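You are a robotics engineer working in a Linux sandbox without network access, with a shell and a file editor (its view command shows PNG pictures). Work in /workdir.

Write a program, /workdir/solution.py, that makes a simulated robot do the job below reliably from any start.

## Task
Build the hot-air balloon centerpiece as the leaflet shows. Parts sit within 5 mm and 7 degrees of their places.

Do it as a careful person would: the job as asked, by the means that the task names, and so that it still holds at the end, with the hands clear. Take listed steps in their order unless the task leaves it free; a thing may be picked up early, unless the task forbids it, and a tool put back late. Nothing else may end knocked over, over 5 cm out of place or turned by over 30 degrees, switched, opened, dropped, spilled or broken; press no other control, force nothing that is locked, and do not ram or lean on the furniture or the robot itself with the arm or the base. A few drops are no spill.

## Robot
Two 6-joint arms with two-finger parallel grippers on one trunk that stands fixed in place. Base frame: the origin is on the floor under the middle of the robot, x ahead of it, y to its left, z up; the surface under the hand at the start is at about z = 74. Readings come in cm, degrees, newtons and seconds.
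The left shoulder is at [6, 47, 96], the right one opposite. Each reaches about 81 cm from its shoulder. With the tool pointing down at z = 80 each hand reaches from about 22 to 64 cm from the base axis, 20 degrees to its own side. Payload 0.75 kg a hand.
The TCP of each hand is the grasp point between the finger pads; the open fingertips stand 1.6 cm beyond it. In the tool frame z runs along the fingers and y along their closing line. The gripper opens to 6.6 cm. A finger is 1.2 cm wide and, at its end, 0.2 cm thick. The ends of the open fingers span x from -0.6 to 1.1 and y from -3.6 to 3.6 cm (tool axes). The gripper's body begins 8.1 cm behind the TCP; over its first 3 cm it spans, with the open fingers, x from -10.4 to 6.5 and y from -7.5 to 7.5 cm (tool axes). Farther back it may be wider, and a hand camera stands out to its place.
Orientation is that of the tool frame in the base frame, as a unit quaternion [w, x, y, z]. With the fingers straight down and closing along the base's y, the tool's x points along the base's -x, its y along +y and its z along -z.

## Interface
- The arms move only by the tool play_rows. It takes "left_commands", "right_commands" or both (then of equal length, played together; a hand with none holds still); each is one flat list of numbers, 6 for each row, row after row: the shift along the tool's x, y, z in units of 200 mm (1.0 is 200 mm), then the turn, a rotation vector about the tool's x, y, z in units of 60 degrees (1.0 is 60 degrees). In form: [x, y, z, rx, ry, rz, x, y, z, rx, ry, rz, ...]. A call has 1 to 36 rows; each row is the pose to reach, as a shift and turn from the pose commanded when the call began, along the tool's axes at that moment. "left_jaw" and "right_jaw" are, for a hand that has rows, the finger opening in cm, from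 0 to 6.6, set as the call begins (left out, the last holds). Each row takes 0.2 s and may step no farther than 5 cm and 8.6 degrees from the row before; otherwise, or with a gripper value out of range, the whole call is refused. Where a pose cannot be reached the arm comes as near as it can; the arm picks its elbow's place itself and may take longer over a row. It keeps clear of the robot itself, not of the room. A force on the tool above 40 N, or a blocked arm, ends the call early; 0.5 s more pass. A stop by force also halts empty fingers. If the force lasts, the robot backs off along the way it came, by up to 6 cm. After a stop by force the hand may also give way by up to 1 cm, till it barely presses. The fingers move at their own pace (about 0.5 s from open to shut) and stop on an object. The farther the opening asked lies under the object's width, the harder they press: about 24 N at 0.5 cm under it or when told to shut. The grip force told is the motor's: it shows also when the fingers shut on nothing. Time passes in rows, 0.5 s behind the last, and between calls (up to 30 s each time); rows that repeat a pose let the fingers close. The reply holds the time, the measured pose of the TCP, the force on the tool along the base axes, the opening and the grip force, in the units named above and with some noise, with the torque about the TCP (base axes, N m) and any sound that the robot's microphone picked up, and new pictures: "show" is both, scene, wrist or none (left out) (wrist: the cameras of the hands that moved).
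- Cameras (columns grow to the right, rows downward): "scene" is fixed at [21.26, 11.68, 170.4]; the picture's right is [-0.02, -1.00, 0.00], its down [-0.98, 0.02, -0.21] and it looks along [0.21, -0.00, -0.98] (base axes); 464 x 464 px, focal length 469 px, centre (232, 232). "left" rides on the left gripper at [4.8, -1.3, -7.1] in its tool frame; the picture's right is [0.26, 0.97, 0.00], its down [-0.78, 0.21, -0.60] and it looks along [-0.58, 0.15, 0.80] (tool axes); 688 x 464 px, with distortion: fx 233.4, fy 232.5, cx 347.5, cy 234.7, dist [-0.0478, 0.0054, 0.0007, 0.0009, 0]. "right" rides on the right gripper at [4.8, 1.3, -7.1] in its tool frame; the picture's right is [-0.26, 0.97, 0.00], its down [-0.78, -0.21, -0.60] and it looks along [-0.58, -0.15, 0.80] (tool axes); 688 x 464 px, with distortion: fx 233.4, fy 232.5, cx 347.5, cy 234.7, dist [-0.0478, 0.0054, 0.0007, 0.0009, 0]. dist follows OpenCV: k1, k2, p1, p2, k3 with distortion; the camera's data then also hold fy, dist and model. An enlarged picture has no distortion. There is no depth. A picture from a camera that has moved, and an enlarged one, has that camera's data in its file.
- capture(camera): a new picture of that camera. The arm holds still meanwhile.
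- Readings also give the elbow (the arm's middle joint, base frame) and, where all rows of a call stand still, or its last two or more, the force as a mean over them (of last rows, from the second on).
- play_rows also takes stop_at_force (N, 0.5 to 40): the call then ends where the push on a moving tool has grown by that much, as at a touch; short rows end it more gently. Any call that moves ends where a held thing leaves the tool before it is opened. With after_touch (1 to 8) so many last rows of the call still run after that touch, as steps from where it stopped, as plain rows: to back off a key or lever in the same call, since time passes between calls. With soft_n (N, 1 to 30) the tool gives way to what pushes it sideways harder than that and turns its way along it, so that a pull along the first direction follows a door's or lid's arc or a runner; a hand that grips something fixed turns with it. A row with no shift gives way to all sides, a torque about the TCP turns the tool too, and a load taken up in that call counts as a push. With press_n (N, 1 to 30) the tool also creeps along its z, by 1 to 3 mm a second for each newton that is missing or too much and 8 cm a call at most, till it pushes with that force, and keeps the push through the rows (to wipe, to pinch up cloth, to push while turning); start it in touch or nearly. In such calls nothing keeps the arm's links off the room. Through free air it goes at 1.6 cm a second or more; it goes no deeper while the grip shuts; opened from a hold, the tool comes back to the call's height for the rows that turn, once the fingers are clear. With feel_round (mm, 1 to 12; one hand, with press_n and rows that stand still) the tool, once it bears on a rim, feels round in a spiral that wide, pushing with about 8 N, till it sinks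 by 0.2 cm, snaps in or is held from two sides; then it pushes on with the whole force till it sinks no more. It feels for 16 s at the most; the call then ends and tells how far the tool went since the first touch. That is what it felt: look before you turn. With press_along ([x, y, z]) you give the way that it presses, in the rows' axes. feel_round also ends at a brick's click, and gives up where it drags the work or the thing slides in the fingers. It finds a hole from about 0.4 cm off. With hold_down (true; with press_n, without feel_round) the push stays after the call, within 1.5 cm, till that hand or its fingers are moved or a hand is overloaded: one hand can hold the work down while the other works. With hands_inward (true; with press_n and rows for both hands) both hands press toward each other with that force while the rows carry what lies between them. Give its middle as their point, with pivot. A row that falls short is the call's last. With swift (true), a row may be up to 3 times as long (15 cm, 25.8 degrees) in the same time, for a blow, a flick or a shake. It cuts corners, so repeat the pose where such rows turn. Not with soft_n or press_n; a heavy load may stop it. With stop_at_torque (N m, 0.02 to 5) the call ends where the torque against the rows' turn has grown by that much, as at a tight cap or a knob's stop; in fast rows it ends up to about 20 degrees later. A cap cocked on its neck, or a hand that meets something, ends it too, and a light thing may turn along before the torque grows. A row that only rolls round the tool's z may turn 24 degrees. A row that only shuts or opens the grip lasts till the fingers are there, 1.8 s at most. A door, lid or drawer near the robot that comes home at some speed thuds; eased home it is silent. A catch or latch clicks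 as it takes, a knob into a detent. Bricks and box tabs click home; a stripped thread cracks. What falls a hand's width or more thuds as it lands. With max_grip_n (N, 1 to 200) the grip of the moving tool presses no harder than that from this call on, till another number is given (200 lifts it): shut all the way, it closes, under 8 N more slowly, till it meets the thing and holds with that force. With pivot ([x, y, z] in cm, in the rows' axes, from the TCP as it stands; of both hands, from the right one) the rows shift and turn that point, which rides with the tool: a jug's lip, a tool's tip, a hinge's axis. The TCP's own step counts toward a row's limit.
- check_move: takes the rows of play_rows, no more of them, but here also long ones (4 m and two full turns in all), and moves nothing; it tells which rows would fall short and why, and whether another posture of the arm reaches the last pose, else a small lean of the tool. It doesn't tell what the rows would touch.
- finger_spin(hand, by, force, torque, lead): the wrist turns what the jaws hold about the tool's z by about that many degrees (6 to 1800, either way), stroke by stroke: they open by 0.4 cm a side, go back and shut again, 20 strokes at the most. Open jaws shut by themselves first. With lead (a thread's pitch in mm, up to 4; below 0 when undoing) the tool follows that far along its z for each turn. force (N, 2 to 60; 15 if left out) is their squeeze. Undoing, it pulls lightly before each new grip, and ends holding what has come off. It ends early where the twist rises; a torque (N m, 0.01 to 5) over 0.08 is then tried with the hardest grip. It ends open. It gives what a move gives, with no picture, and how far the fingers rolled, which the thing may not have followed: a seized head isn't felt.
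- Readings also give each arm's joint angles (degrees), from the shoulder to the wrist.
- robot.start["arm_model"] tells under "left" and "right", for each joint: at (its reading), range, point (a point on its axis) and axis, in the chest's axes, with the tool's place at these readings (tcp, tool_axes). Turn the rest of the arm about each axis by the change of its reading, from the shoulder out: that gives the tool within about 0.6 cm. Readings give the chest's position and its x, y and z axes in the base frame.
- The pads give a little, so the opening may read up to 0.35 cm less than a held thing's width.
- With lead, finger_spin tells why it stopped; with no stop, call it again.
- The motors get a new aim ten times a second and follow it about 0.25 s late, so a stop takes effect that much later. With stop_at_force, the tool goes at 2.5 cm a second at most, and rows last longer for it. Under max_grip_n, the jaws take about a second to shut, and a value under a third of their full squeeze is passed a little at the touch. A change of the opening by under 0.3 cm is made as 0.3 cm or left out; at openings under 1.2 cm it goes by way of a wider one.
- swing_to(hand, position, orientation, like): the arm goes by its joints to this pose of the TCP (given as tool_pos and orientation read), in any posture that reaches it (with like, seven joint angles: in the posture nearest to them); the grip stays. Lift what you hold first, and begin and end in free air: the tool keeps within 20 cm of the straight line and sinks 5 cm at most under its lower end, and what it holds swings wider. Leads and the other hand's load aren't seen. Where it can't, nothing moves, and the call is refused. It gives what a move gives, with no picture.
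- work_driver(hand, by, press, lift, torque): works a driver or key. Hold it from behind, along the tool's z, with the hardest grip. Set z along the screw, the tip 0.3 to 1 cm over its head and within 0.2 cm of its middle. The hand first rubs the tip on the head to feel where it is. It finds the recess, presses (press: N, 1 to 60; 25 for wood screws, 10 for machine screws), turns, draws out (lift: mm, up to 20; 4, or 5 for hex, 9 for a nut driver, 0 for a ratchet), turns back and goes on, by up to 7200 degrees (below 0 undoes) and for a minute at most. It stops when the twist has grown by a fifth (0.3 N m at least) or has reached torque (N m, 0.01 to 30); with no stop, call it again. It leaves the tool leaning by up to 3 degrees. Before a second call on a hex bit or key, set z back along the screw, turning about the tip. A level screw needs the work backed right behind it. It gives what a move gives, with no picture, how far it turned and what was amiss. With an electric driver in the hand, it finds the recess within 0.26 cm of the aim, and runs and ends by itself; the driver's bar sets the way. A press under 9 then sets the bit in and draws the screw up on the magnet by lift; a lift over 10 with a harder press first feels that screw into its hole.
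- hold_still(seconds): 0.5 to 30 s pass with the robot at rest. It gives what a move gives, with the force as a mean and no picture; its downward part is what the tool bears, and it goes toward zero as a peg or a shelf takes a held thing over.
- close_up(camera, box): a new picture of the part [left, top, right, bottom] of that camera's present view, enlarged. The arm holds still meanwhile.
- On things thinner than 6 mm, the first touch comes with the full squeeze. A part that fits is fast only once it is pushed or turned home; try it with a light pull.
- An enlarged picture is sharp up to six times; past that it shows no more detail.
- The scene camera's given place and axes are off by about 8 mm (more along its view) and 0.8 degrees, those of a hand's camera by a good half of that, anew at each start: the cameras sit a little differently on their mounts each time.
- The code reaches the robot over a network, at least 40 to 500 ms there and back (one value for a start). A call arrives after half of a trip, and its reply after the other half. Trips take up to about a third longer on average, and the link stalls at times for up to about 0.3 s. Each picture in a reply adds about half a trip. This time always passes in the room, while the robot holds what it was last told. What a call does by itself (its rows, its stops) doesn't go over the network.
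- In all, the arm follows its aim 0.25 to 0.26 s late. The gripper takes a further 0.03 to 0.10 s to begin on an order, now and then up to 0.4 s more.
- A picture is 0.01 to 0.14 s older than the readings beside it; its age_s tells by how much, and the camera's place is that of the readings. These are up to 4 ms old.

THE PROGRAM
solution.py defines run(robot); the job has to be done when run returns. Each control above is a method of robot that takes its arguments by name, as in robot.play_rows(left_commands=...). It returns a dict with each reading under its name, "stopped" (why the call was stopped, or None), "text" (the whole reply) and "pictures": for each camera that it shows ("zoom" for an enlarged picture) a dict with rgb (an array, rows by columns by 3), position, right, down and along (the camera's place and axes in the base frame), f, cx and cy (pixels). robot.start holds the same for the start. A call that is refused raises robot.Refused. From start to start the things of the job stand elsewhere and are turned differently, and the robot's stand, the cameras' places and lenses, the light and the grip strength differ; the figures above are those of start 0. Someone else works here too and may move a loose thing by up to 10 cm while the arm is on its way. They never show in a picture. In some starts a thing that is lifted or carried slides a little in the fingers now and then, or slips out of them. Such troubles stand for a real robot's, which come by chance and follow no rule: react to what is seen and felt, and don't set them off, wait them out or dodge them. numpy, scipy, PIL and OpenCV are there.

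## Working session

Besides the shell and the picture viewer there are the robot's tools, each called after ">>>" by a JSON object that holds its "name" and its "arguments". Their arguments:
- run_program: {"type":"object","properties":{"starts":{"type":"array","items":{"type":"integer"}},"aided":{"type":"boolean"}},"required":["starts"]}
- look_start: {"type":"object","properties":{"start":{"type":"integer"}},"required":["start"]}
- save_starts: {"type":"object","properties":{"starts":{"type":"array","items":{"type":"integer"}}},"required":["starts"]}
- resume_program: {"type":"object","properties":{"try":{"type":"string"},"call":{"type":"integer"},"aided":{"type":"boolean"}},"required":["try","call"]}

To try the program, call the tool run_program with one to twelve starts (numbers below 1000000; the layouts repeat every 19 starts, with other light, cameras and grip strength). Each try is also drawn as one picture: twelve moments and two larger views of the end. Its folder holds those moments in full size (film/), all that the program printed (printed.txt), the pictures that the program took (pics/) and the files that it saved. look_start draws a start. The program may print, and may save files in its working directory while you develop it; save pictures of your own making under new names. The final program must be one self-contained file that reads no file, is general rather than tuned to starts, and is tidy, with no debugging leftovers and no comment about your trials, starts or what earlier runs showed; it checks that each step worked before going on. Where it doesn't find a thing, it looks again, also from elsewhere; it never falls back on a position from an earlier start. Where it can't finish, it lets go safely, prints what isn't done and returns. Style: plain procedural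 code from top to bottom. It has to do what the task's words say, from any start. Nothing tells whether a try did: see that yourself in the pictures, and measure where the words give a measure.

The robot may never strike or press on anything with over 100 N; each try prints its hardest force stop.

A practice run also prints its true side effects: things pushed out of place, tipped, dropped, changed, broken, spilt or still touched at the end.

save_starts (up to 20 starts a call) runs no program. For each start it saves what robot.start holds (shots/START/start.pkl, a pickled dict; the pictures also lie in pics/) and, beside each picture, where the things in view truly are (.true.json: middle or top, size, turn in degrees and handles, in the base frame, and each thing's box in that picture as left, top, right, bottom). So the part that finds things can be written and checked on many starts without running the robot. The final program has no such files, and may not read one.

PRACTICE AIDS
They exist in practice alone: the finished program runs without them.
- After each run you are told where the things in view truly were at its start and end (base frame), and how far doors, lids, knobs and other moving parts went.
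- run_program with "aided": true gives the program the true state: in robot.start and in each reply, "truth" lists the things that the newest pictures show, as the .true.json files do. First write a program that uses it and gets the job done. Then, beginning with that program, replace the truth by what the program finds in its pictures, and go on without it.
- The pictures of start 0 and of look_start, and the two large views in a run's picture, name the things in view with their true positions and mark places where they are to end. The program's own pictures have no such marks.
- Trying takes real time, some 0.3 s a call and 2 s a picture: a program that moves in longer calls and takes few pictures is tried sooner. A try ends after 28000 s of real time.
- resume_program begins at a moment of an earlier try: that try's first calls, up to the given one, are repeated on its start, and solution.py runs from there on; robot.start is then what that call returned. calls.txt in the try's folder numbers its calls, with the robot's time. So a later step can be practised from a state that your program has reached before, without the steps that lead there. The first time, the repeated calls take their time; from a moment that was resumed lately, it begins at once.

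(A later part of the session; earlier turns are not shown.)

```bash
cd /workdir; cat src/70_find.py src/75_hunt.py
```

```text
# ---------------------------------------------------------------- finding things

STANDING = (0.5, 0.5, 0.12, 0.4, 0.4, 3)


class Stuck(Exception):
    """The job cannot go on."""


def set_pose(job, thing, T):
    """Notes where a thing is, and with it the parts that sit on it."""
    thing["pose"] = T
    for other in job["things"].values():
        if other["host"] == thing["name"]:
            set_pose(job, other, None if T is None else T @ other["seat"])


def table_map(view, height):
    """Points at some height all over the table, and the logarithms of their colours in a picture."""
    xs, ys = np.meshgrid(np.arange(22, 68, 0.25), np.arange(-40, 46, 0.25))
    grid = np.dstack([xs, ys, TABLE + height + 0 * xs])
    return grid, np.log(sample(blurred(view, 0.7), project(view, grid)))


def peaks(grid, values, least):
    """The places on the table where a map has its peaks, highest first."""
    tops = (values == cv2.dilate(values, np.ones((17, 17)))) & (values > least)
    return np.c_[grid[tops][np.argsort(-values[tops]), :2], np.full(tops.sum(), TABLE)]


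def tinted_places(job, view, thing):
    """The free places on the table round which a picture has a thing's tint, and has it no farther out."""
    inner, outer, height = thing["spot"]
    grid, colour = table_map(view, thing["perch"] + height)
    off = norm(tint_of(colour) - thing["tint"]) / (0.15 + 0.3 * norm(thing["tint"]))
    like = np.exp(-off ** 2) * in_picture(view, project(view, grid))
    if thing["shade"]:
        like *= np.clip(2 * (colour[..., 1] - np.median(colour[..., 1])), 0, 1)
    apart = np.hypot(*np.meshgrid(np.arange(-32, 33), np.arange(-32, 33))) * 0.25
    inside, outside = (np.exp(-((apart - radius) / 0.5) ** 2) for radius in (inner, outer))
    places = peaks(grid, cv2.filter2D(like, -1, inside / inside.sum() - outside / outside.sum()), 0.05)
    return places[distances(standing(job), places + UP) > 0][:7]


def recognise(job, arm, view, thing):
    """Seeks a thing that stands anywhere in a picture, and takes a closer look at what is like it."""
    askew = 3.0 if arm else 0.5
    spread, drift = (0.5, 0.5, 0.05, askew, askew, 4), np.abs(np.r_[2.5 * view["pose"][:3, 2], 0.5, 0.5, 0.5])
    turns = np.arange(0, thing["period"], 6.0) if thing["period"] > 20 else (0,)
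    for place in tinted_places(job, view, thing):
        guess = dict(thing, pose=search(view, thing, pose(place + thing["perch"] * UP), thing["span"], turns, 15))
        wide = dict(view, drift=drift)
        sighting = fit(job, [wide], [body(guess, spread)], capture=0.6)
        if sighting["share"] < 0.36 or sighting["in view"] < 0.3:
            continue
        closer, best = zoom(job, arm, outline(thing, sighting["found"]), 4), 0.0
        for turn in (0, 90, 180, 270) if thing["period"] == 360 else (0,):
            narrow = dict(closer, pose=wide["found"] @ inv(view["pose"]) @ closer["pose"], drift=drift)
            close = fit(job, [narrow], [body(dict(thing, pose=turned(sighting["found"], turn)), spread)], 4)
            if close["share"] > 0.66 and close["in view"] > 0.6 and close["share"] * close["in view"] > best:
                best = close["share"] * close["in view"]
                set_pose(job, thing, levelled(close["found"]))
                if not arm:
                    thing["from above"] = (closer["pose"] @ inv(narrow["found"]) @ close["found"])[:3, 3]
        if best:
            return


def park(job, arm):
    outward = np.sign(arm["shoulder"][1])
    q = joints_for(arm, pointing(arm["shoulder"] + (29, 6 * outward, 12), 12 * outward))
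    return np.abs(q - arm["q"]).max() < 5 or travel(job, arm, q)


def park_both(job):
    for arm in [arm for arm in job["arms"].values() if not park(job, arm)]:
        park(job, arm)


def patch(x, y, size):
    return np.array([(x, y, TABLE + 2)]) + CORNERS * size


def whole_table(job):
    park_both(job)
    return zoom(job, None, patch(45, 3, 36), 0)


def overviews(job):
    """Pictures of the whole table, one after the other: from the scene's camera, then from the hands'."""
    park_both(job)
    for y in (5, -18, 28):
        yield None, zoom(job, None, patch(44, y, 21), 0)
    for heading, slant in ((40, 25), (75, 35), (10, 10)):
        for arm in job["arms"].values():
            outward = np.sign(arm["shoulder"][1])
            for y in (-18, 0) if outward < 0 else (26, 8):
                if aim_camera(job, arm, patch(45, y, 15), -outward * heading, slant, 38):
                    yield arm, zoom(job, arm, patch(45, y, 18), 0)
            park(job, arm)


def find(job, things):
    """Seeks things all over the table."""
    for thing in things:
        thing["series"] = thing["host"] = None
        set_pose(job, thing, None)
    for arm, view in overviews(job):
        for thing in things:
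            if thing["pose"] is None:
                recognise(job, arm, view, thing)
        if all(thing["pose"] is not None for thing in things):
            return
    raise Stuck("I cannot find the " + " and the ".join(thing["kind"] for thing in things if thing["pose"] is None))


def refine(job, view, thing, span, spread):
    """The sighting of a thing within span of where it is thought to be, or None."""
    sighting = fit(job, [view], [body(thing, spread)])
    for reach, tries in ((span, 1), (min(span, 1.0), 4), (span, 20)):
        if sighting["share"] < 0.78:
            turns = np.arange(-2, 3) * 2.0 * min(reach, 2) if thing["period"] > 20 else (0,)
            guess = dict(thing, pose=search(view, thing, thing["pose"], reach, turns))
            sighting = max(sighting, fit(job, [view], [body(guess, spread)], tries, 0.5), key=lambda each: each["share"])
    return sighting if sighting["share"] > 0.62 and sighting["in view"] > 0.2 else None


def look(job, arm, thing, span=1.0):
    """Looks at a thing from where the hand is, and notes its pose. Tells whether it was seen."""
    sighting = refine(job, zoom(job, arm, outline(thing), span), thing, span, STANDING)
    if sighting:
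        set_pose(job, thing, sighting["found"])
    return bool(sighting)


def nearest_arm(job, place):
    """The free arm that is nearest to a place. The other one makes way."""
    arm = min(job["arms"].values(), key=lambda arm: norm(arm["shoulder"] - place) + 999 * bool(arm["load"]))
    park(job, other_arm(job, arm))
    return arm


def look_around(job, thing):
    """Looks for a thing where it is thought to be, from one side and then another. Tells whether it was seen."""
    points = outline(thing)
    arm = nearest_arm(job, points[0])
    return any(aim_camera(job, arm, points, bearing(arm, points[0]) + turn, slant, 17 + np.ptp(points[:, 2]) / 2, 0, [thing])
               and look(job, arm, thing, 3.5) for turn, slant in ((0, 20), (45, 35)))


# ---------------------------------------------------------------- the survey

def take_fix(job, arm, thing):
    """Looks at a thing that stands level and learns the arm's errors from it. Tells whether it was seen."""
    own = [fix for fix in job["fixes"] if fix["arm"] is arm]
    seen_before = len(own) > 2 and any(fix["series"] is thing["series"] for fix in own)
    span = 1.5 if seen_before else 3.5 if len(own) > 2 else 6.0
    points = np.vstack([outline(thing), apply(thing["pose"], thing["model"](50 * UP)[:, :3])])
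    view = zoom(job, arm, points, min(span, 4))
    sighting = refine(job, view, thing, span, (1, 1, 1, 4, 4, 5))
    if not sighting:
        return False
    level = levelled(sighting["found"])
    level[2, 3] = TABLE + thing["perch"]
    moved = thing["series"] and norm(level[:3, 3] - thing["series"]["pose"][:3, 3]) > 0.7 * span
    if not thing["series"] or moved and thing["kind"] in LOOSE:
        thing["series"] = {"pose": level}
    add_fix(job, arm, view, sighting, thing["series"])
    calibrate(job)
    for each in known(job):
        if each["series"]:
            set_pose(job, each, each["series"]["pose"])
    return True


def study(job, arm, thing, viewpoints):
    """Takes fixes on a thing from viewpoints: (heading against the arm's own, slant, distance, roll)."""
    park(job, other_arm(job, arm))
    misses, seen = 0, 0
    for turn, slant, distance, roll in list(viewpoints) + [(30, 15, 24, 0), (-30, 30, 24, 0), (0, 5, 28, 0)]:
        if seen == len(viewpoints):
            break
        heading = bearing(arm, thing["pose"][:3, 3]) + turn
        if aim_camera(job, arm, outline(thing), heading, slant, distance, roll, [thing]) and take_fix(job, arm, thing):
            seen, misses = seen + 1, 0
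        else:
            misses += 1
            if misses == (1 if thing["kind"] in LOOSE else 2):
                find(job, [thing])
    if not seen:
        raise Stuck("I cannot see the " + thing["kind"] + " well")


def fence(job):
    """Keeps the arms off the table, the trunk, and all that may stand beside and behind the parts."""
    points = np.vstack([outline(thing) for thing in known(job)])
    low, high = points.min(0), points.max(0)
    right, left = min(low[1] - 2.5, -33), max(high[1] + 2.5, 42)
    job["room"] = [{"pose": np.eye(4), "blocks": np.array([
        (50, 0, TABLE - 10, 60, 120, 10, 0), (0, 0, 60, 18, 70, 24, 0),
        (60, right - 30, 80, 38, 30, 11, 0), (60, left + 30, 80, 38, 30, 11, 0)])},
        {"pose": pose((high[0] + 0.5, 0, TABLE), (0, 28, 0)), "blocks": np.array([(10, 0, 15, 10, 60, 15, 0)])}]


def survey(job):
    """Finds all things, and with them how far the arms' readings and the scene's camera are off."""
    things = [job["things"][name] for name in ("basket", "collar", "straw stand", "balloon", "sign stand", "cup")]
    find(job, things)
    for arm in job["arms"].values():
        anchor = min(things[2:5], key=lambda thing: norm(arm["shoulder"] - thing["pose"][:3, 3]))
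        study(job, arm, anchor, [(0, 15, 26, 0), (0, 15, 24, 80), (0, 15, 24, -80), (30, 40, 26, 0)])
    for thing in sorted(things, key=lambda thing: thing["pose"][1, 3]):
        if not thing["series"]:
            study(job, nearest_arm(job, thing["pose"][:3, 3]), thing, [(0, 20, 24, 0)])
    errors = [thing["pose"][:3, 3] - thing["from above"] for thing in things if thing["from above"] is not None]
    job["scene error"] = np.median(errors or np.zeros((1, 3)), 0)
    job["things"]["balloon stand"]["pose"] = levelled(job["things"]["balloon"]["pose"])
    job["before"] = whole_table(job)
    fence(job)


# ---------------------------------------------------------------- finding what was moved or has fallen

def changed_places(job):
    """The places where the scene's camera sees something new since it last saw all things in their places."""
    old, (grid, new) = table_map(job["before"], 1.5)[1], table_map(whole_table(job), 1.5)
    tints = tint_of(new)
    news = (norm(new - old) > 0.3) & (norm(tints - np.median(tints, (0, 1))) > 0.13)
    return list(peaks(grid, cv2.GaussianBlur(news.astype(np.float32), (0, 0), 9), 0.025)[:3])


def attitudes(thing, tilts):
    """Ways in which a thing can be turned, about ten degrees apart, at these tilts."""
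    period = thing["period"]
    for tilt in tilts:
        spins = max(1, int(period * np.sin(np.radians(tilt)) / 15))
        for spin in np.arange(spins) * period / spins:
            for yaw in range(0, 360 if tilt else period, 10):
                yield pose(turn=(0, 0, yaw)) @ pose(turn=(0, tilt, 0)) @ pose(turn=(0, 0, spin))


def ground(job, thing, place):
    """The heights on which a thing would come to lie, in steps of 0.25 cm round a place."""
    columns = (place + square_grid(12, 97))[:, None] + np.arange(0.12, 7, 0.25)[:, None] * UP
    return TABLE + 0.25 * np.cumprod(distances(standing(job, thing), columns) < 0, 1).sum(1).reshape(97, 97)


def fallen_poses(job, views, thing, place, tilts):
    """The poses near a place, on the table or on other things, that lay a thing's edges best on the views."""
    heights, shifts, points, rated = ground(job, thing, place), square_grid(3.2, 17), outline(thing, np.eye(4)), []
    middle = (points.min(0) + points.max(0)) / 2
    for attitude in attitudes(thing, tilts):
        T = nudged(attitude @ pose(-middle), place)
        moved = apply(T, points[::1 + len(points) // 90]) + shifts[:, None] * (1, 1, 0)
        cells = np.clip(np.rint((moved[..., :2] - place[:2]) * 4 + 48), 0, 96).astype(int)
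        shifts[:, 2] = (heights[cells[..., 0], cells[..., 1]] - moved[..., 2]).max(1)
        merits = sum(edge_merits(view, thing, T, shifts, 0.22, 50) for view in views)
        rated.append((merits.max(), nudged(T, shifts[merits.argmax()])))
    return [T for _, T in sorted(rated, key=lambda each: -each[0])[:12]]


def seats_near(job, thing, place):
    """The openings near a place into which a thing may have dropped, as its poses there."""
    seats = [step[:3] for step in STEPS] + [(name, *STOCK[name]) for name in STOCK]
    poses = [job["things"][host]["pose"] @ seat for name, host, seat in seats
             if job["things"][name]["kind"] == thing["kind"] and job["things"][host]["pose"] is not None]
    return [T for T in poses if norm(T[:2, 3] - place[:2]) < 6]


def hunt(job, thing, place):
    """Looks from three sides for a thing that may lie in any way near a place. Tells whether it is there."""
    set_pose(job, thing, pose(place))
    arm, views, points = nearest_arm(job, place), [], np.vstack([patch(*place[:2], 4) + z * UP for z in (-1.5, 3)])
    size = np.ptp(outline(thing), axis=0).max()
    for turn, slant in ((0, 10), (50, 35), (-50, 35)):
        if aim_camera(job, arm, points, bearing(arm, place) + turn, slant, 18 + size / 2, 0, [thing]):
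            views.append(dict(zoom(job, arm, points, size / 3), drift=np.array([0.1, 0.1, 0.1, 0.2, 0.2, 0.2])))
    best, alike = {"share": 0.0}, [other for other in standing(job, thing) if other["kind"] == thing["kind"]]
    for tilts in ((0, 90), range(10, 160, 10) if thing["period"] <= 20 else range(15, 160, 15)):
        if len(views) > 1 and best["share"] < 0.8:
            for T in seats_near(job, thing, place) + fallen_poses(job, views, thing, place, tilts):
                guess = body(dict(thing, pose=T), (0.5, 0.5, 0.5, 8, 8, 8), pose(outline(thing, T).mean(0)))
                fit(job, views, [guess], 4, 0.5)
                apart = distances(alike, outline(thing, guess["found"]).mean(0)) > 0
                if apart and guess["in view"] > 0.4 and guess["share"] > best["share"]:
                    best = guess
    set_pose(job, thing, best["found"] if best["share"] > 0.6 else None)
    return thing["pose"] is not None


def recover(job, thing):
    """Seeks a thing where the table has changed, then where it was last, then all over the table."""
    last_place = np.r_[thing["pose"][:2, 3], TABLE]
    thing["series"] = thing["host"] = None
    set_pose(job, thing, None)
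    if not any(hunt(job, thing, place) for place in changed_places(job) + [last_place]):
        find(job, [thing])
        if not look_around(job, thing):
            raise Stuck("I cannot see the " + thing["kind"] + " well")


def locate(job, thing):
    """Makes sure where a thing is."""
    if thing.pop("dropped", False):
        recover(job, thing)
    elif not look_around(job, thing):
        if thing["host"]:
            locate(job, job["things"][thing["host"]])
        if not (thing["host"] and look_around(job, thing)):
            recover(job, thing)


def review(job):
    """Checks from above that the things that stand loose on the table have stayed in their places."""
    park_both(job)
    for thing in [job["things"][name] for name in LOOSE]:
        if not any(other["host"] == thing["name"] for other in known(job)) and not thing["host"]:
            view = dict(zoom(job, None, outline(thing), 2), drift=np.array([0, 0, 0.7, 0, 0, 0]))
            if not refine(job, view, thing, 1.0, STANDING):
                locate(job, thing)
```

```bash
cd /workdir; cat src/80_handle.py src/85_insert.py src/90_main.py
```

```text
# ---------------------------------------------------------------- picking and setting down

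IN_HAND = np.array([0.25, 0.08, 0.25, 1.5, 4, 2])
FINGERTIPS = pose((0.3, 0, 1.0))


def along(job, arm, poses, free=True, step=0.5, **options):
    """Moves the tool through poses in straight lines. Tells why it was stopped, if it was."""
    path, last = [], tool(arm)
    for T in poses:
        leg = step_to(last, T)
        count = int(max(norm(leg[:3]) / step, norm(leg[3:]) / min(4, 20 * step))) + 1
        path += [joints_for(arm, nudged(last, leg * (k + 1) / count)) for k in range(count)]
        last = T
    return follow(job, arm, path, free, **options)


def settle(job, arm, T, point, within, tries):
    """Goes to a pose again and again, till a point that rides with the tool is that near its place."""
    for _ in range(tries):
        if along(job, arm, [T]):
            return False
        if norm((apply(tool(arm), point) - apply(T, point)) * (1, 1, 0.5)) < within:
            break
    return True


def set_jaw(job, arm, opening, force=None):
    options = {arm["side"] + "_jaw": opening, **({"max_grip_n": force} if force else {})}
    play(job, arm, [backward(arm, arm["command"])] * (10 if force else 4), **options)


def twins(thing, T):
    """The poses in which a thing looks the same as at T."""
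    return [T @ pose(turn=(0, 0, angle)) for angle in np.arange(0, 360, thing["period"])]


def easiest(job, arm, thing, grip, options):
    """Of some (cost, pose) of a thing, the one at which the arm grips it best, with room for the open hand."""
    frame, _, opening = grip
    rated = []
    for cost, T in options:
        if (T @ frame)[2, 2] < 0:
            postures = [joints_for(arm, each @ frame @ pose((0, 0, -back))) for each, back in ((T, 0), (T, 4), (lifted(T, 4), 0))]
            margin, q = min(ease(arm, q) for q in postures), postures[0]
            if margin > 1:
                rated.append((cost + max(0, 25 - margin) ** 2 / 200 + abs(q[5]) / 120 + abs(q[3]) / 60, postures, T))
    best = (np.inf, None)
    for cost, postures, T in sorted(rated, key=lambda each: each[0]):
        if cost >= best[0]:
            break
        clear = room(job, arm, postures, opening, [thing], False).min()
        if clear > -0.15:
            best = min(best, (cost + 2 * max(0, 1 - clear) ** 2, T), key=lambda each: each[0])
    return best


def plan_carry(job, thing, start, goals):
    """The best arm, grip, start and goal for taking a thing from a pose to one of some (cost, pose), or None."""
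    flipped = [] if thing["host"] or thing["flip"] is None else [start @ thing["flip"]]
    starts = [(0, T) for each in [start] + flipped for T in twins(thing, each)]
    goals = [(cost, T) for cost, goal in goals for T in twins(thing, goal)]
    best = (np.inf, None)
    for grip in thing["grips"]:
        slant = np.degrees(np.arccos(np.clip(-grip[0][2, 2], -1, 1)))
        awkward = slant / 40 + (slant > 46)
        for arm in job["arms"].values():
            if awkward < best[0]:
                first, here = easiest(job, arm, thing, grip, starts)
                second, there = easiest(job, arm, thing, grip, goals if first < best[0] else [])
                best = min(best, (first + second + awkward, (arm, grip, here, there)), key=lambda each: each[0])
    return best[1]


def holds(arm):
    return abs(arm["gap"] - arm["width"]) < 0.2 + 0.2 * arm["width"]


def pictures_of(job, arm, thing, host, watcher):
    points = np.vstack([outline(each) for each in (thing, host) if each])
    views = [zoom(job, arm, points, 0.8)]
    if watcher:
        views.append(dict(zoom(job, watcher, points, 0.8), drift=np.array([0.2, 0.2, 0.2, 0.3, 0.3, 0.3])))
    return views


def see_load(job, arm, host=None, watcher=None):
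    """Looks how a thing lies in the fingers, and where its host is. Tells whether both were seen."""
    thing, guess = arm["load"], host
    set_pose(job, thing, tool(arm) @ arm["grip"])
    views = pictures_of(job, arm, thing, host, watcher)
    squash = max(0.01, 0.9 * (1 - arm["gap"] / thing["soft"])) if thing["soft"] else 0
    for doubt, tries in ((1, 8), (3, 30)):
        bodies = [body(thing, IN_HAND * doubt, tool(arm) @ FINGERTIPS, squash)]
        bodies += [body(guess, np.array(host["doubt"]) * (doubt, doubt, 1, doubt, doubt, doubt))] if host else []
        fit(job, views, bodies, tries)
        if min(each["share"] for each in bodies) > 0.58:
            break
        if host and bodies[1]["share"] < 0.58:
            guess = dict(host, pose=search(views[-1], host, host["pose"], 2.5, (-8, -4, 0, 4, 8)))
    for each, which in zip(bodies, (thing, host)):
        if each["share"] > 0.45:
            set_pose(job, which, each["found"])
    arm["grip"] = inv(tool(arm)) @ thing["pose"]
    return min(each["share"] for each in bodies) > 0.45


def drawn_back(T):
    return [T @ pose((0, 0, -2.5)), lifted(T @ pose((0, 0, -4)), 1)]


def let_go(job, arm):
    """Opens the fingers without strain in the arm, and draws them back. Notes if they had lost the load."""
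    thing = arm["load"]
    thing["dropped"] = not holds(arm)
    follow(job, arm, [arm["q"]], False)
    set_jaw(job, arm, arm["opening"])
    set_pose(job, thing, tool(arm) @ arm["grip"])
    arm["load"] = None
    along(job, arm, drawn_back(tool(arm)), step=0.7)


def pick(job, arm, thing, grip):
    """Grips a thing and lifts it. Tells whether the hand holds it."""
    planned, back, fingertips = thing["pose"], pose((0, 0, -4)), FINGERTIPS[:3, 3]
    frame, arm["width"], arm["opening"] = grip
    if not travel(job, arm, joints_for(arm, planned @ frame @ back), **{arm["side"] + "_jaw": arm["opening"]}):
        return False
    if not look(job, arm, thing, 2.0):
        return False
    moved = step_to(planned, thing["pose"])
    if norm(moved[:3]) > 1.2 or norm(moved[3:]) > 8:
        return False
    T = thing["pose"] @ frame
    settle(job, arm, T @ pose((0, 0, -2.6)), fingertips, 0.15, 3)
    there = settle(job, arm, T, fingertips, 0.12, 4) and look(job, arm, thing, 0.5)
    if not there or norm(step_to(thing["pose"] @ frame, tool(arm))[:3]) > 0.6:
        along(job, arm, [T @ back])
        return False
    set_jaw(job, arm, 0, thing["force"])
    arm["load"], arm["grip"] = thing, inv(tool(arm)) @ thing["pose"]
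    if holds(arm):
        thing["series"] = thing["host"] = None
        along(job, arm, [lifted(tool(arm), 4.0)], False, 0.4)
    if not holds(arm):
        let_go(job, arm)
    return bool(arm["load"])


def gap_between(thing, T, others):
    """How far a thing at T keeps from others, seen from above."""
    levels = np.array([0.4, 1.3, 3, 7])[:, None, None] * UP + TABLE * UP
    middles = np.array([outline(other).mean(0) for other in others])
    return min(distances(others, outline(thing, T) * (1, 1, 0) + levels).min(),
               distances([dict(thing, pose=T)], middles * (1, 1, 0) + levels).min())


def free_places(thing, others, near, yaws, rest):
    """Some (cost, pose) in which a thing can rest on the table away from others, the nearest to a place first."""
    spots = sorted((norm(np.array([x, y]) - near[:2]) / 10, x, y) for x in range(30, 52, 2) for y in range(-26, 32, 2))
    places = ((cost, pose((x, y, TABLE), (0, 0, yaw)) @ rest) for cost, x, y in spots for yaw in yaws)
    return list(islice(((cost, T) for cost, T in places if gap_between(thing, T, others) > 3.5), 32))


def take(job, thing, goals):
    """Picks a thing up for one of some (cost, pose); if no hand can take it there, it is first laid down
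    elsewhere. Gives the arm that holds it and the pose chosen."""
    for _ in range(8):
        job["before"] = whole_table(job)
        fence(job)
        plan = direct = plan_carry(job, thing, thing["pose"], goals)
        if not direct:
            yaws = range(0, 360, 45) if thing["period"] > 20 or tilt_of(thing["rest"]) > 1 else (0,)
            stops = free_places(thing, standing(job, thing), (38, 0), yaws, thing["rest"])
            plan = plan_carry(job, thing, thing["pose"], [stop for stop in stops if plan_carry(job, thing, stop[1], goals)])
        if not plan:
            raise Stuck("no hand can take the " + thing["kind"] + " to its place")
        arm, grip, start, goal = plan
        set_pose(job, thing, start)
        if pick(job, arm, thing, grip):
            if direct:
                return arm, goal
            set_down(job, arm, goal)
        locate(job, thing)
    raise Stuck("I cannot pick up the " + thing["kind"])


def carry(job, arm, T):
    """Takes the load to a pose in free air. Tells whether it is there and still held."""
    return travel(job, arm, joints_for(arm, T @ inv(arm["grip"]))) and holds(arm)


def set_down(job, arm, goal=None):
    """Rests the load on the table and lets go: at a goal, or else on the nearest free place in reach."""
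    thing, T = arm["load"], goal
    if (goal is None or not carry(job, arm, lifted(goal, 2))) and holds(arm):
        held = tool(arm) @ arm["grip"]
        yaws = yaw_of(held) + np.arange(0, 360, 45)
        for rest in (thing["rest"], np.eye(4)):
            for _, place in free_places(thing, standing(job), held[:3, 3], yaws, rest):
                postures = [joints_for(arm, lifted(place, height) @ inv(arm["grip"])) for height in (0, 2)]
                fits = min(ease(arm, q) for q in postures) > 1 and room(job, arm, postures, laden=False).min() > -0.15
                if T is goal and holds(arm) and fits and carry(job, arm, lifted(place, 2)):
                    T = place
        T = held if T is goal else T
    if holds(arm):
        see_load(job, arm)
        along(job, arm, [lifted(T, height) @ inv(arm["grip"]) for height in (1.0, -0.25)], False, 0.25)
    let_go(job, arm)


def place_basket(job):
    """Stands the basket where both hands reach it, with its porch to the right hand. Clears that place first."""
    basket, *others = (job["things"][name] for name in LOOSE)
    for _ in range(7):
        review(job)
        spots = []
        for x in (33, 34.5, 36):
            for y in np.arange(-4, 7, 1.5):
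                T = pose((x, y, TABLE), (0, 0, bearing(job["arms"]["right"], (x, y)) - 90))
                if gap_between(basket, T, standing(job, basket, *others)) > 4:
                    blocking = [thing for thing in others if gap_between(basket, T, [thing]) < 2]
                    spots.append((np.hypot(x - 34.5, y - 2) + 6 * len(blocking), T, blocking))
        if not spots:
            return
        _, T, blocking = min(spots, key=lambda spot: spot[0])
        off = step_to(T, basket["pose"])
        if blocking:
            thing = blocking[0]
            obstacles = standing(job, thing) + [dict(basket, pose=T)]
            goals = free_places(thing, obstacles, thing["pose"][:3, 3], [yaw_of(thing["pose"])], np.eye(4))[:8]
        elif norm(off[:3]) > 1.5 or norm(off[3:]) > 10:
            thing = basket
            goals = [(4 * bool(turn) + abs(turn) / 30, turned(T, turn)) for turn in range(-150, 181, 30)
                     if gap_between(basket, turned(T, turn), standing(job, basket)) > 1]
        else:
            return
        set_down(job, *take(job, thing, goals))
        locate(job, thing)


# ---------------------------------------------------------------- joining the parts

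def tool_for(arm, mouth, way, aside, height, lean=0.0):
    """The tool's pose when the load's lower end is aside and above an opening, and its top leans the same way."""
    return mouth @ pose(way * aside + height * UP, np.cross(UP, way) * lean) @ inv(arm["grip"])


def tip_at(arm, mouth):
    """Where the load's lower end is, in the axes of an opening."""
    return apply(inv(mouth) @ tool(arm), arm["grip"][:3, 3])


def lean_ways(job, arm, host, mouth):
    """The ways in which the load may lean, in the axes of the opening, best first."""
    thing, rated = arm["load"], []
    for way in [about("z", np.radians(angle))[:, 0] for angle in thing["leans"]]:
        postures = [joints_for(arm, tool_for(arm, mouth, way, -0.3, height, thing["lean"])) for height in (0, 2.5)]
        clear = min(room(job, arm, postures, but=[host]).min(), room(job, arm, postures, laden=False).min(), 1.0)
        homeward = mouth[:3, :3] @ way @ unit(arm["shoulder"] - mouth[:3, 3])
        margin = min(25, *[ease(arm, q) for q in postures])
        rated.append((clear + 0.3 * homeward + margin / 15 - 3 * (margin < 0), way))
    rated.sort(key=lambda each: -each[0])
    return [way for merit, way in rated[:3] if merit > rated[0][0] - 0.6]


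def post_watcher(job, arm, host, mouth, way, depth):
    """Brings the other hand's camera to where it sees an opening from the side, clear of the holding hand's way."""
    thing, watcher = arm["load"], other_arm(job, arm)
    if not thing["watched"]:
        return None
    leaning, upright, seated = (tool_for(arm, mouth, way, 0, *at) for at in ((0, thing["lean"]), (2.5, 0), (-depth, 0)))
    arm["ahead"] = [joints_for(arm, T) for T in (leaning, upright, seated, drawn_back(seated)[-1])]
    corners = CORNERS * min(1.5, thing["surface"][:, 0].max() + 0.1)
    points = apply(mouth, np.vstack([corners + 0.3 * UP, corners + 2.7 * UP]))
    distance = 13 + np.ptp(outline(thing)[:, 2]) * 0.5
    posted = aim_camera(job, watcher, points, bearing(watcher, mouth[:3, 3]), 62, distance, 0, [thing, host])
    arm["ahead"] = []
    if not posted:
        park(job, watcher)
    return watcher if posted else None


def enter(job, arm, host, lip, way, watcher, bias):
    """Brings the load's lower end into an opening: a leaning part dips an edge in, sweeps it against the
    far wall and straightens. Tells whether it is in, or gives None if part or host was lost from sight."""
    lean, sweep, dip = (arm["load"][key] for key in ("lean", "sweep", "dip"))
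    for _ in range(5):
        if not holds(arm) or not see_load(job, arm, host, watcher):
            return None
        mouth, tip = host["pose"] @ lip, arm["grip"][:3, 3]
        off = tip_at(arm, mouth) + way * sweep - (0.35 + dip) * UP
        if norm(off[:2]) < 0.35 and abs(off[2]) < 0.6:
            break
        settle(job, arm, tool_for(arm, mouth, way, -sweep, 0.6 + dip, lean), tip, 0.15, 3)
    settle(job, arm, tool_for(arm, mouth, way, -sweep, 0.3 + dip, lean), tip, 0.07, 8)
    path = [(-0.7 * sweep, 0, lean), (0.36, -0.3, lean), (0.27, -0.45, lean / 2), (0.06, -0.85, 0)] if lean else [(0, -0.7)]
    along(job, arm, [tool_for(arm, mouth @ pose(bias), way, *corner) for corner in path], False, 0.1)
    seen = holds(arm) and see_load(job, arm, host, watcher)
    x, y, z = tip_at(arm, host["pose"] @ lip)
    return bool(seen and z < -0.3 and np.hypot(x, y) < 0.4)


def lower(job, arm, host, lip, depth, watcher):
    """Lets the load down its opening in short steps, so that little strain builds up if it sticks.
    Tells whether it got deep enough to be let go."""
    for _ in range(int(depth / 0.6) + 2):
        x, y, z = tip_at(arm, host["pose"] @ lip)
        if z > 0.15 - depth:
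            T = host["pose"] @ lip @ pose((x / 2, y / 2, max(z - 0.7, -depth - 0.15)))
            along(job, arm, [T @ inv(arm["grip"])], False, 0.2)
            if tip_at(arm, host["pose"] @ lip)[2] > z - 0.1:
                break
    if depth > 2 and holds(arm):
        see_load(job, arm, host, watcher)
    return bool(holds(arm) and tip_at(arm, host["pose"] @ lip)[2] < -0.5 * depth)


def insert(job, arm, host, seat, depth):
    """Puts the held part into its host and lets go. Tells whether it got that far."""
    thing, lip = arm["load"], seat @ pose(depth * UP)
    for attempt in range(4):
        park(job, other_arm(job, arm))
        ways = lean_ways(job, arm, host, host["pose"] @ lip)
        way = ways[attempt % len(ways)]
        if not carry(job, arm, tool_for(arm, host["pose"] @ lip, way, 0, 2.5, thing["lean"]) @ arm["grip"]):
            return False
        watcher = post_watcher(job, arm, host, host["pose"] @ lip, way, depth)
        bias = np.zeros(3)
        for _ in range(3):
            inside = enter(job, arm, host, lip, way, watcher, bias)
            if inside and lower(job, arm, host, lip, depth, watcher):
                let_go(job, arm)
                return True
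            if not holds(arm):
                return False
            miss = tip_at(arm, host["pose"] @ lip)
            bias = np.clip(bias - 0.5 * miss * (1, 1, 0) - 0.14 * UP * (miss @ way > -0.15), -0.3, 0.3)
            along(job, arm, [lifted(tool(arm), 2.5 - miss[2])], False, 0.25)
            if inside is None:
                along(job, arm, [lifted(tool(arm), 2.0)])
                locate(job, host)
                break
    return False


def inspect(job, arm, thing, host, seat):
    """Looks from the side whether a part sits on its host as it should."""
    released = thing["pose"]
    park(job, other_arm(job, arm))
    for turn, slant in ((0, 50), (45, 40), (-45, 40)):
        points = outline(thing, host["pose"] @ seat)
        distance = 14 + np.ptp(points[:, 2]) * 0.6
        if not aim_camera(job, arm, points, bearing(arm, points[0]) + turn, slant, distance, 0, [thing, host]):
            continue
        views = pictures_of(job, arm, thing, host, None)
        pairs = [[body(dict(thing, pose=T), (0.3, 0.3, 0.3, 2, 2, 3)), body(host, host["doubt"])]
                 for T in (host["pose"] @ seat, released)]
        for bodies in pairs:
            fit(job, views, bodies, 8)
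        part, base = max(pairs, key=lambda bodies: bodies[0]["share"] + bodies[1]["share"])
        if min(part["share"], base["share"]) > 0.55:
            set_pose(job, host, base["found"])
            set_pose(job, thing, part["found"])
            off = min((step_to(T, part["found"]) for T in twins(thing, base["found"] @ seat)), key=lambda step: abs(step[5]))
            if norm(off[:2]) < 0.7 and abs(off[2]) < 0.42 and norm(off[3:5]) < 5 and (thing["period"] <= 20 or abs(off[5]) < 5):
                return True
    return False


def join(job, name, host_name, seat, depth):
    """Does one step of the leaflet. The part is turned square to the basket, whatever its host's turn."""
    thing, host = job["things"][name], job["things"][host_name]
    for _ in range(5):
        review(job)
        squared = pose(turn=(0, 0, yaw_of(job["things"]["basket"]["pose"]) - yaw_of(host["pose"]))) @ seat
        planned = host["pose"]
        arm, goal = take(job, thing, [(0, planned @ squared)])
        if insert(job, arm, host, inv(planned) @ goal, depth):
            if inspect(job, arm, thing, host, squared):
                thing["host"], thing["seat"] = host_name, inv(host["pose"]) @ thing["pose"]
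                return
        else:
            set_down(job, arm)
        locate(job, thing)
    raise Stuck("the " + thing["kind"] + " does not go into its place")


# ---------------------------------------------------------------- the job

def begin(robot):
    names = ["basket", *[step[0] for step in STEPS], "straw stand", "sign stand", "balloon stand"]
    unseen = np.array([(40, 0, 0, 40, 100, 16, 0), (-20, 0, 0, 20, 70, 10, 0)])
    job = {"robot": robot, "arms": {side: make_arm(robot.start, side) for side in SIDES},
           "things": {name: make_thing(name) for name in names}, "room": [{"pose": pose((20, 0, TABLE)), "blocks": unseen}],
           "lenses": robot.start["pictures"], "fixes": [], "scene error": np.zeros(3)}
    for side, arm in job["arms"].items():
        take_readings(arm, robot.start)
        arm["command"] = forward(arm, arm["q"])
        arm["camera"] = inv(arm["command"]) @ camera_pose(robot.start["pictures"][side])
    return job


def prepare(job):
    survey(job)
    place_basket(job)
    for arm in job["arms"].values():
        study(job, arm, job["things"]["basket"],
              [(0, 15, 18, 0), (0, 10, 17, 80), (0, 10, 17, -80), (40, 35, 17, 0), (-40, 35, 17, 0), (0, 60, 17, 0)])
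    place_basket(job)


def run(robot):
    job = begin(robot)
    try:
        prepare(job)
        for step in STEPS:
            join(job, *step)
    except (Stuck, robot.Refused) as trouble:
        print("I have to stop:", trouble)
    for arm in job["arms"].values():
        if arm["load"]:
            set_down(job, arm)
    park_both(job)
    undone = [name for name, host, _, _ in STEPS if job["things"][name]["host"] != host]
    print("Not in place: " + ", ".join(undone) if undone else "The centerpiece is built.")
```

```bash
cd /workdir; cat hz.py tmp/drops.py tmp/full.py lg.sh sm.py ed.py
```

```text
"""dev harness: traces sol's functions, saves overlays and checkpoints"""
import pickle,time,sys,os,traceback
import sol
from sol import *
from dv import true_poses,draw,bgr,grid
np.set_printoptions(precision=2,suppress=True,linewidth=220)
S=dict(calls=0,t=0,truth={},depth=0,n=0,raw=None,keep=True)
def log(*a):
    with open('log.txt','a') as f: f.write(f"{S['calls']:4d} {S['t']:6.1f} "+'  '*S['depth']+' '.join(str(x) for x in a)+'\n')
class W:
    def __init__(s,robot): s.r=robot; s.start=robot.start; s.Refused=robot.Refused; s.note(robot.start)
    def note(s,r):
        S['t']=r.get('t',S['t'])
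        if r.get('truth'): S['raw']=r['truth']
        if r.get('stopped'): log('!! STOPPED',r['stopped'])
        tx=r.get('text','')
        for l in tx.split('\n'):
            if 'out of reach' in l: log('!! SHORT',l[:200])
            if 'sound' in l.lower() or 'heard' in l.lower(): log('!! SOUND',l[:200])
        return r
    def __getattr__(s,k):
        def f(**kw):
            S['calls']+=1
            try: return s.note(getattr(s.r,k)(**kw))
            except s.Refused as e: log('!! REFUSED',k,e); raise
        return f
KEY=dict(basket='balloon basket',cup='mint cup',collar='balloon collar',straw='blue straw',board='small chalk',star='gold star t',balloon='paper bal')
def vs_truth(thing,T):
    raw=S['raw']; k=thing.get('kind')
    if not raw or k not in KEY or T is None: return ''
    c=[t for t in raw if KEY[k] in t['name']]
    if not c: return '(no truth)'
    mid=dict(basket=(0,-1.85,2),cup=(0,0,1.7),collar=(0,0,.9),straw=(0,0,4.8),board=(0,0,3.2),star=(0,0,2.8),balloon=(0,0,6.6))[k]
    p=apply(T,mid); t=min(c,key=lambda t:norm(np.array(t['centre'])-p))
    return f"err {p-t['centre']} yaw {wrap(yaw_of(T)-t['yaw'],thing['period']) if thing['period']>20 else 0:.1f} tilt {tilt_of(T):.1f}/{t.get('tilt')}"
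def short(x):
    if isinstance(x,dict): return x.get('name') or x.get('side') or (x['thing']['name'] if 'thing' in x else '{}')
    if isinstance(x,np.ndarray):
        if x.shape==(4,4): return f"<{x[:3,3]} y{yaw_of(x):.0f} t{tilt_of(x):.0f}>"
        return str(x) if x.size<8 else f'arr{x.shape}'
    if isinstance(x,(list,tuple)): return '['+' '.join(short(y) for y in x[:3])+(' ..' if len(x)>3 else '')+']'
    if isinstance(x,float): return f'{x:.2f}'
    return str(x)
def trace(name,entry=True,extra=None):
    f=getattr(sol,name)
    def g(job,*a,**k):
        args=' '.join(short(x) for x in a)
        if entry: log('>',name,args); S['depth']+=1
        t0=time.process_time()
        try: r=f(job,*a,**k)
        finally:
            if entry: S['depth']-=1
        log('<' if entry else '=',name,'' if entry else args,'->',short(r),extra(job,a,r) if extra else '',f'[{time.process_time()-t0:.1f}s]' if time.process_time()-t0>3 else '')
        return r
    setattr(sol,name,g)
def armstate(job,a,r):
    arm=a[0]; rp=job['reply']; s=arm['side']
    return f"at {tool(arm)[:3,3]} F {rp[s+'_contact_force']} gap {arm['gap']}"
LAST={}
_adj=sol.adjust
def _adjust(views,bodies,*a):
    r=_adj(views,bodies,*a); LAST['x']=r[0]; return r
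sol.adjust=_adjust
def overlay(views,bodies,i=0):
    V=views[i]; im=bgr(V); x=LAST.get('x',[])
    V2=dict(V,pose=nudged(V['pose'],x[7*len(bodies)+6*i:][:6])) if len(x)==7*len(bodies)+6*len(views) else V
    for b in bodies:
        E=placed(b['edges'][i],body_pose(b,b['x'],True))
        if len(E)<2: continue
        off,nm,cl=match_edges(V2,E,3); sl=max(1.3,b['thing']['slack']*pixels_per_cm(V2,E[:,:3].mean(0)))
        im=draw(V2,E,(abs(off)<sl)&(cl>0.3),im=im)
    cv2.putText(im,f"{V.get('n')} {V.get('cam')} "+' '.join(f"{b['share']:.2f}" for b in bodies),(4,18),0,0.6,(0,255,255),2)
    return im
def stored(run,n):
    """a stored view, and a job whose things stand as they did then"""
    import glob
    d=[g for g in sorted(glob.glob(f'/workdir/runs/{run}*'))][0]
    V=pickle.load(open(f'{d}/w{n:03d}.pkl','rb')); V['rgb']=V['rgb'].astype(np.float32)+10; V['blurred']={}; S['raw']=V['truth']
    things={k:dict(make_thing(k),host=None,pose=T) for k,T in V['things'].items()}
    return V,dict(things=things,arms={})
def install(keep=True):
    z=sol.zoom
    def zoom_(job,arm,*a,**k):
        V=z(job,arm,*a,**k); S['n']+=1; V['n']=S['n']; V['cam']=arm['side'] if arm else 'scene'; V['truth']=S['raw']
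        if keep: pickle.dump({k:(v if k!='rgb' else (v-10).astype(np.uint8)) for k,v in V.items() if k!='blurred'}|dict(things={n:t['pose'] for n,t in job['things'].items()},tools={s:tool(x) for s,x in job['arms'].items()}),open(f"w{V['n']:03d}.pkl",'wb'))
        return V
    sol.zoom=zoom_
    ft=sol.fit
    def fit_(job,views,bodies,*a,**k):
        r=ft(job,views,bodies,*a,**k)
        log('fit',[v.get('n') for v in views],' | '.join(f"{b['thing']['name']} sh {b['share']:.2f} vw {b['in view']:.2f} x {b['x'][:6]} {vs_truth(b['thing'],b['found'])}" for b in bodies))
        for i,V in enumerate(views): cv2.imwrite(f"v{V.get('n',0):03d}.jpg",overlay(views,bodies,i))
        return r
    sol.fit=fit_
    for n in ('hunt','recover','set_down','find','study','take','pick','insert','join','shift','place_basket','survey','locate','enter'):
        if hasattr(sol,n): trace(n)
    for n in ('aim_camera','inspect','see_load','look','lower','changed_places'):
        if hasattr(sol,n): trace(n,False)
    pc=sol.plan_carry
    def pc_(job,thing,start,goals):
        t0=time.process_time(); r=pc(job,thing,start,goals)
        if start is thing['pose']: log('= plan_carry',thing['name'],r and (r[0]['side'],short(r[1][0]),r[1][1],short(r[2]),short(r[3])),f'[{time.process_time()-t0:.1f}s]')
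        return r
    sol.plan_carry=pc_
    for n in ('travel','settle','set_jaw','let_go'): trace(n,False,armstate)
    pl=sol.play
    def play_(job,arm,aims,**k):
        r=pl(job,arm,aims,**k); rp=job['reply']; sd=arm['side']
        with open('plays.txt','a') as f: f.write(' '.join(map(str,[S['calls'],int(sd=='left'),*backward(arm,arm['command']),*arm['q'],*rp[sd+'_contact_force'],*rp[sd+'_moment'],*arm['sag'],*arm['band']]))+'\n')
        return r
    sol.play=play_
    al=sol.along
    def along_(job,arm,poses,free=True,*a,**k):
        r=al(job,arm,poses,free,*a,**k)
        if not free: log('along',short(poses[-1]),'miss',step_to(poses[-1],tool(arm)),armstate(job,[arm],r),r or '')
        return r
    sol.along=along_
    trace('take_fix',False,lambda job,a,r: f"{vs_truth(a[1],a[1]['pose'])} trust {job['fixes'][-1]['trust'] if job['fixes'] else 0:.2f}")
def save(job,name):
    models={n:t.pop('model',None) for n,t in job['things'].items()}
    if 'before' in job: job['before']['blurred']={}
    pickle.dump(({k:v for k,v in job.items() if k not in ('robot',)},S['calls'],S['n']),open(name+'.job','wb'))
    for n,t in job['things'].items():
        if models[n]: t['model']=models[n]
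    log('SAVED',name,'call',S['calls'])
def load(robot,path):
    job,S['calls'],S['n']=pickle.load(open(path,'rb')); job['robot']=robot; job.setdefault('scene error',np.zeros(3))
    for a in job['arms'].values(): a.setdefault('ahead',[])
    for t in job['things'].values():
        t.update({k:v for k,v in make_thing(t['name']).items() if k not in ('pose','host','seat','series')})
    return job
def view(run,n):
    import glob
    V=pickle.load(open(sorted(glob.glob(f'/workdir/runs/{run}*/w{n:03d}.pkl'))[0],'rb')); V['rgb']=V['rgb'].astype(np.float32)+10; V['blurred']={}; return V
def guarded(f):
    try: f()
    except Exception: tb=traceback.format_exc().split('\n'); log('!! '+' / '.join(l.strip() for l in tb if 'sol.py' in l),tb[-2]); print(tb[-2])
import sys; sys.path.insert(0,'/workdir')
from hz import *
def run(robot):
    install(); robot=W(robot)
    seed=int(abs(sum(robot.start['left_tool_pos'])*1000+sum(robot.start['right_tool_pos'])*777+robot.start['pictures']['scene']['position'][0]*1e4))+SALT
    rng=np.random.default_rng(seed); st=sol.Stuck.__init__
    def init(s,*a): log('!! STUCK',*a); st(s,*a)
    sol.Stuck.__init__=init
    armed=[0]; fo=sol.follow; ca=sol.carry
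    def carry(job,arm,T):
        if armed[0]==1: armed[0]=2
        return ca(job,arm,T)
    def follow(job,arm,path,*a,**k):
        if armed[0]!=2 or not arm['load']: return fo(job,arm,path,*a,**k)
        armed[0]=0; f=rng.uniform(0.2,0.85); n=max(1,int(len(path)*f)); fo(job,arm,path[:n])
        w=np.r_[rng.normal(size=2)*6,0]; Tt=nudged(tool(arm),np.r_[0,0,0.5,w]); sol.along(job,arm,[Tt])
        log('!! DROP',arm['load']['name'],f'{f:.2f}',short(tool(arm)@arm['grip']))
        fo(job,arm,path[n:n+4] or path[-1:],**{arm['side']+'_jaw':6.6}); sol.set_jaw(job,arm,0,20)
        return 'dropped'
    sol.carry=carry; sol.follow=follow
    def main():
        job=begin(robot); survey(job); sol.place_basket(job)
        for arm in job['arms'].values(): sol.study(job,arm,job['things']['basket'],[(0,15,18,0),(40,35,17,0),(0,60,17,0)])
        save(job,'s0')
        steps={s[0]:s for s in STEPS}
        for k,name in enumerate(PLANS[seed%len(PLANS)]):
            armed[0]=1
            try:
                if name=='collar':
                    th=job['things'][name]; sol.set_down(job,*sol.take(job,th,[(0,pose((44,-8,74)))]+free_places(th,standing(job,th),(40,-10),[0],np.eye(4)))); sol.locate(job,th)
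                else: sol.join(job,*steps[name])
                print(name,'ok'); log('!! OK',name)
            except Stuck as e:
                print(name,e)
                for arm in job['arms'].values():
                    if arm['load']: sol.set_down(job,arm)
            save(job,f's{k+1}')
        sol.park_both(job)
    guarded(main)
SALT=0
PLANS=[('board','straw 1','star'),('star','cup','straw 2'),('straw 3','balloon','board'),('board','star','straw 4'),('cup','straw 1','balloon')]
import sys; sys.path.insert(0,'/workdir')
from hz import *
def run(robot):
    install(); robot=W(robot)
    j=sol.join; pr=sol.prepare; k=[0]
    def prepare(job): pr(job); save(job,'s0'); [log(a['errors']) for a in job['arms'].values()]
    def join(job,*a): j(job,*a); k[0]+=1; save(job,f's{k[0]}')
    sol.prepare=prepare; sol.join=join
    st=sol.Stuck.__init__
    def init(s,*a): log('!! STUCK',*a); st(s,*a)
    sol.Stuck.__init__=init
    guarded(lambda: sol.run(robot))
# lg.sh run from to : compact log
d=$(ls -d /workdir/runs/$1* | head -1)
awk -v a=${2:-0} -v b=${3:-99999} '$1+0>=a && $1+0<=b' $d/log.txt | grep -v -E "= (see_load|look|aim_camera|xx).*True|see_load.*\[\]|< (pick|take|join|study)|> (take|pick)" | sed -E 's/ x \[[^]]*\]//g; s/ +/ /g; s/\[ /[/g; s/ \]/]/g; s/ vw / /g; s/ sh / /g; s/\[0.3 0\. 1\.\] [0-9. ]+-> //; s/ yaw 0.0 / /g; s/^ ?([0-9]+) [0-9.]+ /\1 /' | cut -c1-${4:-230}
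import sys,glob,re
for d in sorted(glob.glob(f'/workdir/runs/{sys.argv[1]}*'),key=lambda d:int(d.split('start')[-1].split('_')[0])):
    out=[];cur='prep';ev=[]
    try: L=open(d+'/log.txt').read().split('\n')
    except: continue
    first=False
    for l in L:
        w=l.split()
        if len(w)<4: continue
        c=w[0]; t=' '.join(w[2:])
        m=re.match(r'> join (straw \d|\w+)',t)
        if m:
            if ev: out.append(cur+': '+' '.join(ev))
            cur=m.group(1).replace('straw ','s'); ev=[]
        if t.startswith('< enter') and 'True' not in t: ev.append(f'enter{t.split()[3][0]}@{c}')
        if t.startswith('> find') and c!='0': ev.append(f'FIND{t[6:20].split("]")[0]}]@{c}')
        if t.startswith('> locate'): ev.append(f'locate@{c}')
        if t.startswith('> set_down'): ev.append(f'down@{c}')
        if t.startswith('= travel') and '-> False' in t: ev.append(f'travelF@{c}')
        if t.startswith('= aim_camera') and '-> False' in t: ev.append(f'aimF@{c}')
        if t.startswith('= take_fix') and '-> False' in t: ev.append(f'fixF@{c}')
        if t.startswith('< pick') and 'False' in t: ev.append(f'pickF@{c}')
        if t.startswith('< insert') and 'False' in t: ev.append(f'insertF@{c}')
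        if t.startswith('!!'): ev.append(f'[{t[3:60]}]@{c}')
        if t.startswith('> insert'): first=True
        if first and t.startswith('fit'):
            first=False
            x=[float(v) for v in re.search(r' x \[([^\]]*)\]',t).group(1).split()]
            if max(map(abs,x[:3]))>0.3 or max(map(abs,x[3:]))>4.5: ev.append(f'slide{x}@{c}')
        if t.startswith('= inspect') and 'False' in t: ev.append(f'inspectF@{c}')
        if t.startswith('= lower') and 'False' in t: ev.append(f'lowerF@{c}')
        if t.startswith('< hunt'): ev.append(f'hunt{t.split()[3][0]}@{c}')
        if t.startswith('> enter') and 'None' in t and 'cup' not in cur: ev.append(f'nowatcher@{c}')
    if ev: out.append(cur+': '+' '.join(ev))
    print(d.split('/')[-1],'|',' | '.join(out)[:int(sys.argv[2]) if len(sys.argv)>2 else 700])
def sub(f,a,b,n=1):
    f=f if '.py' in f else __import__('glob').glob(f'/workdir/src/{f}_*')[0]
    s=open(f).read(); assert s.count(a)>=1,(f,a); open(f,'w').write(s.replace(a,b) if n==0 else s.replace(a,b,n))
def cut(f,a,b,new=''):
    f=f if '.py' in f else __import__('glob').glob(f'/workdir/src/{f}_*')[0]
    s=open(f).read(); i=s.index(a); j=s.index(b,i+1) if b else len(s); open(f,'w').write(s[:i]+new+s[j:])
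```

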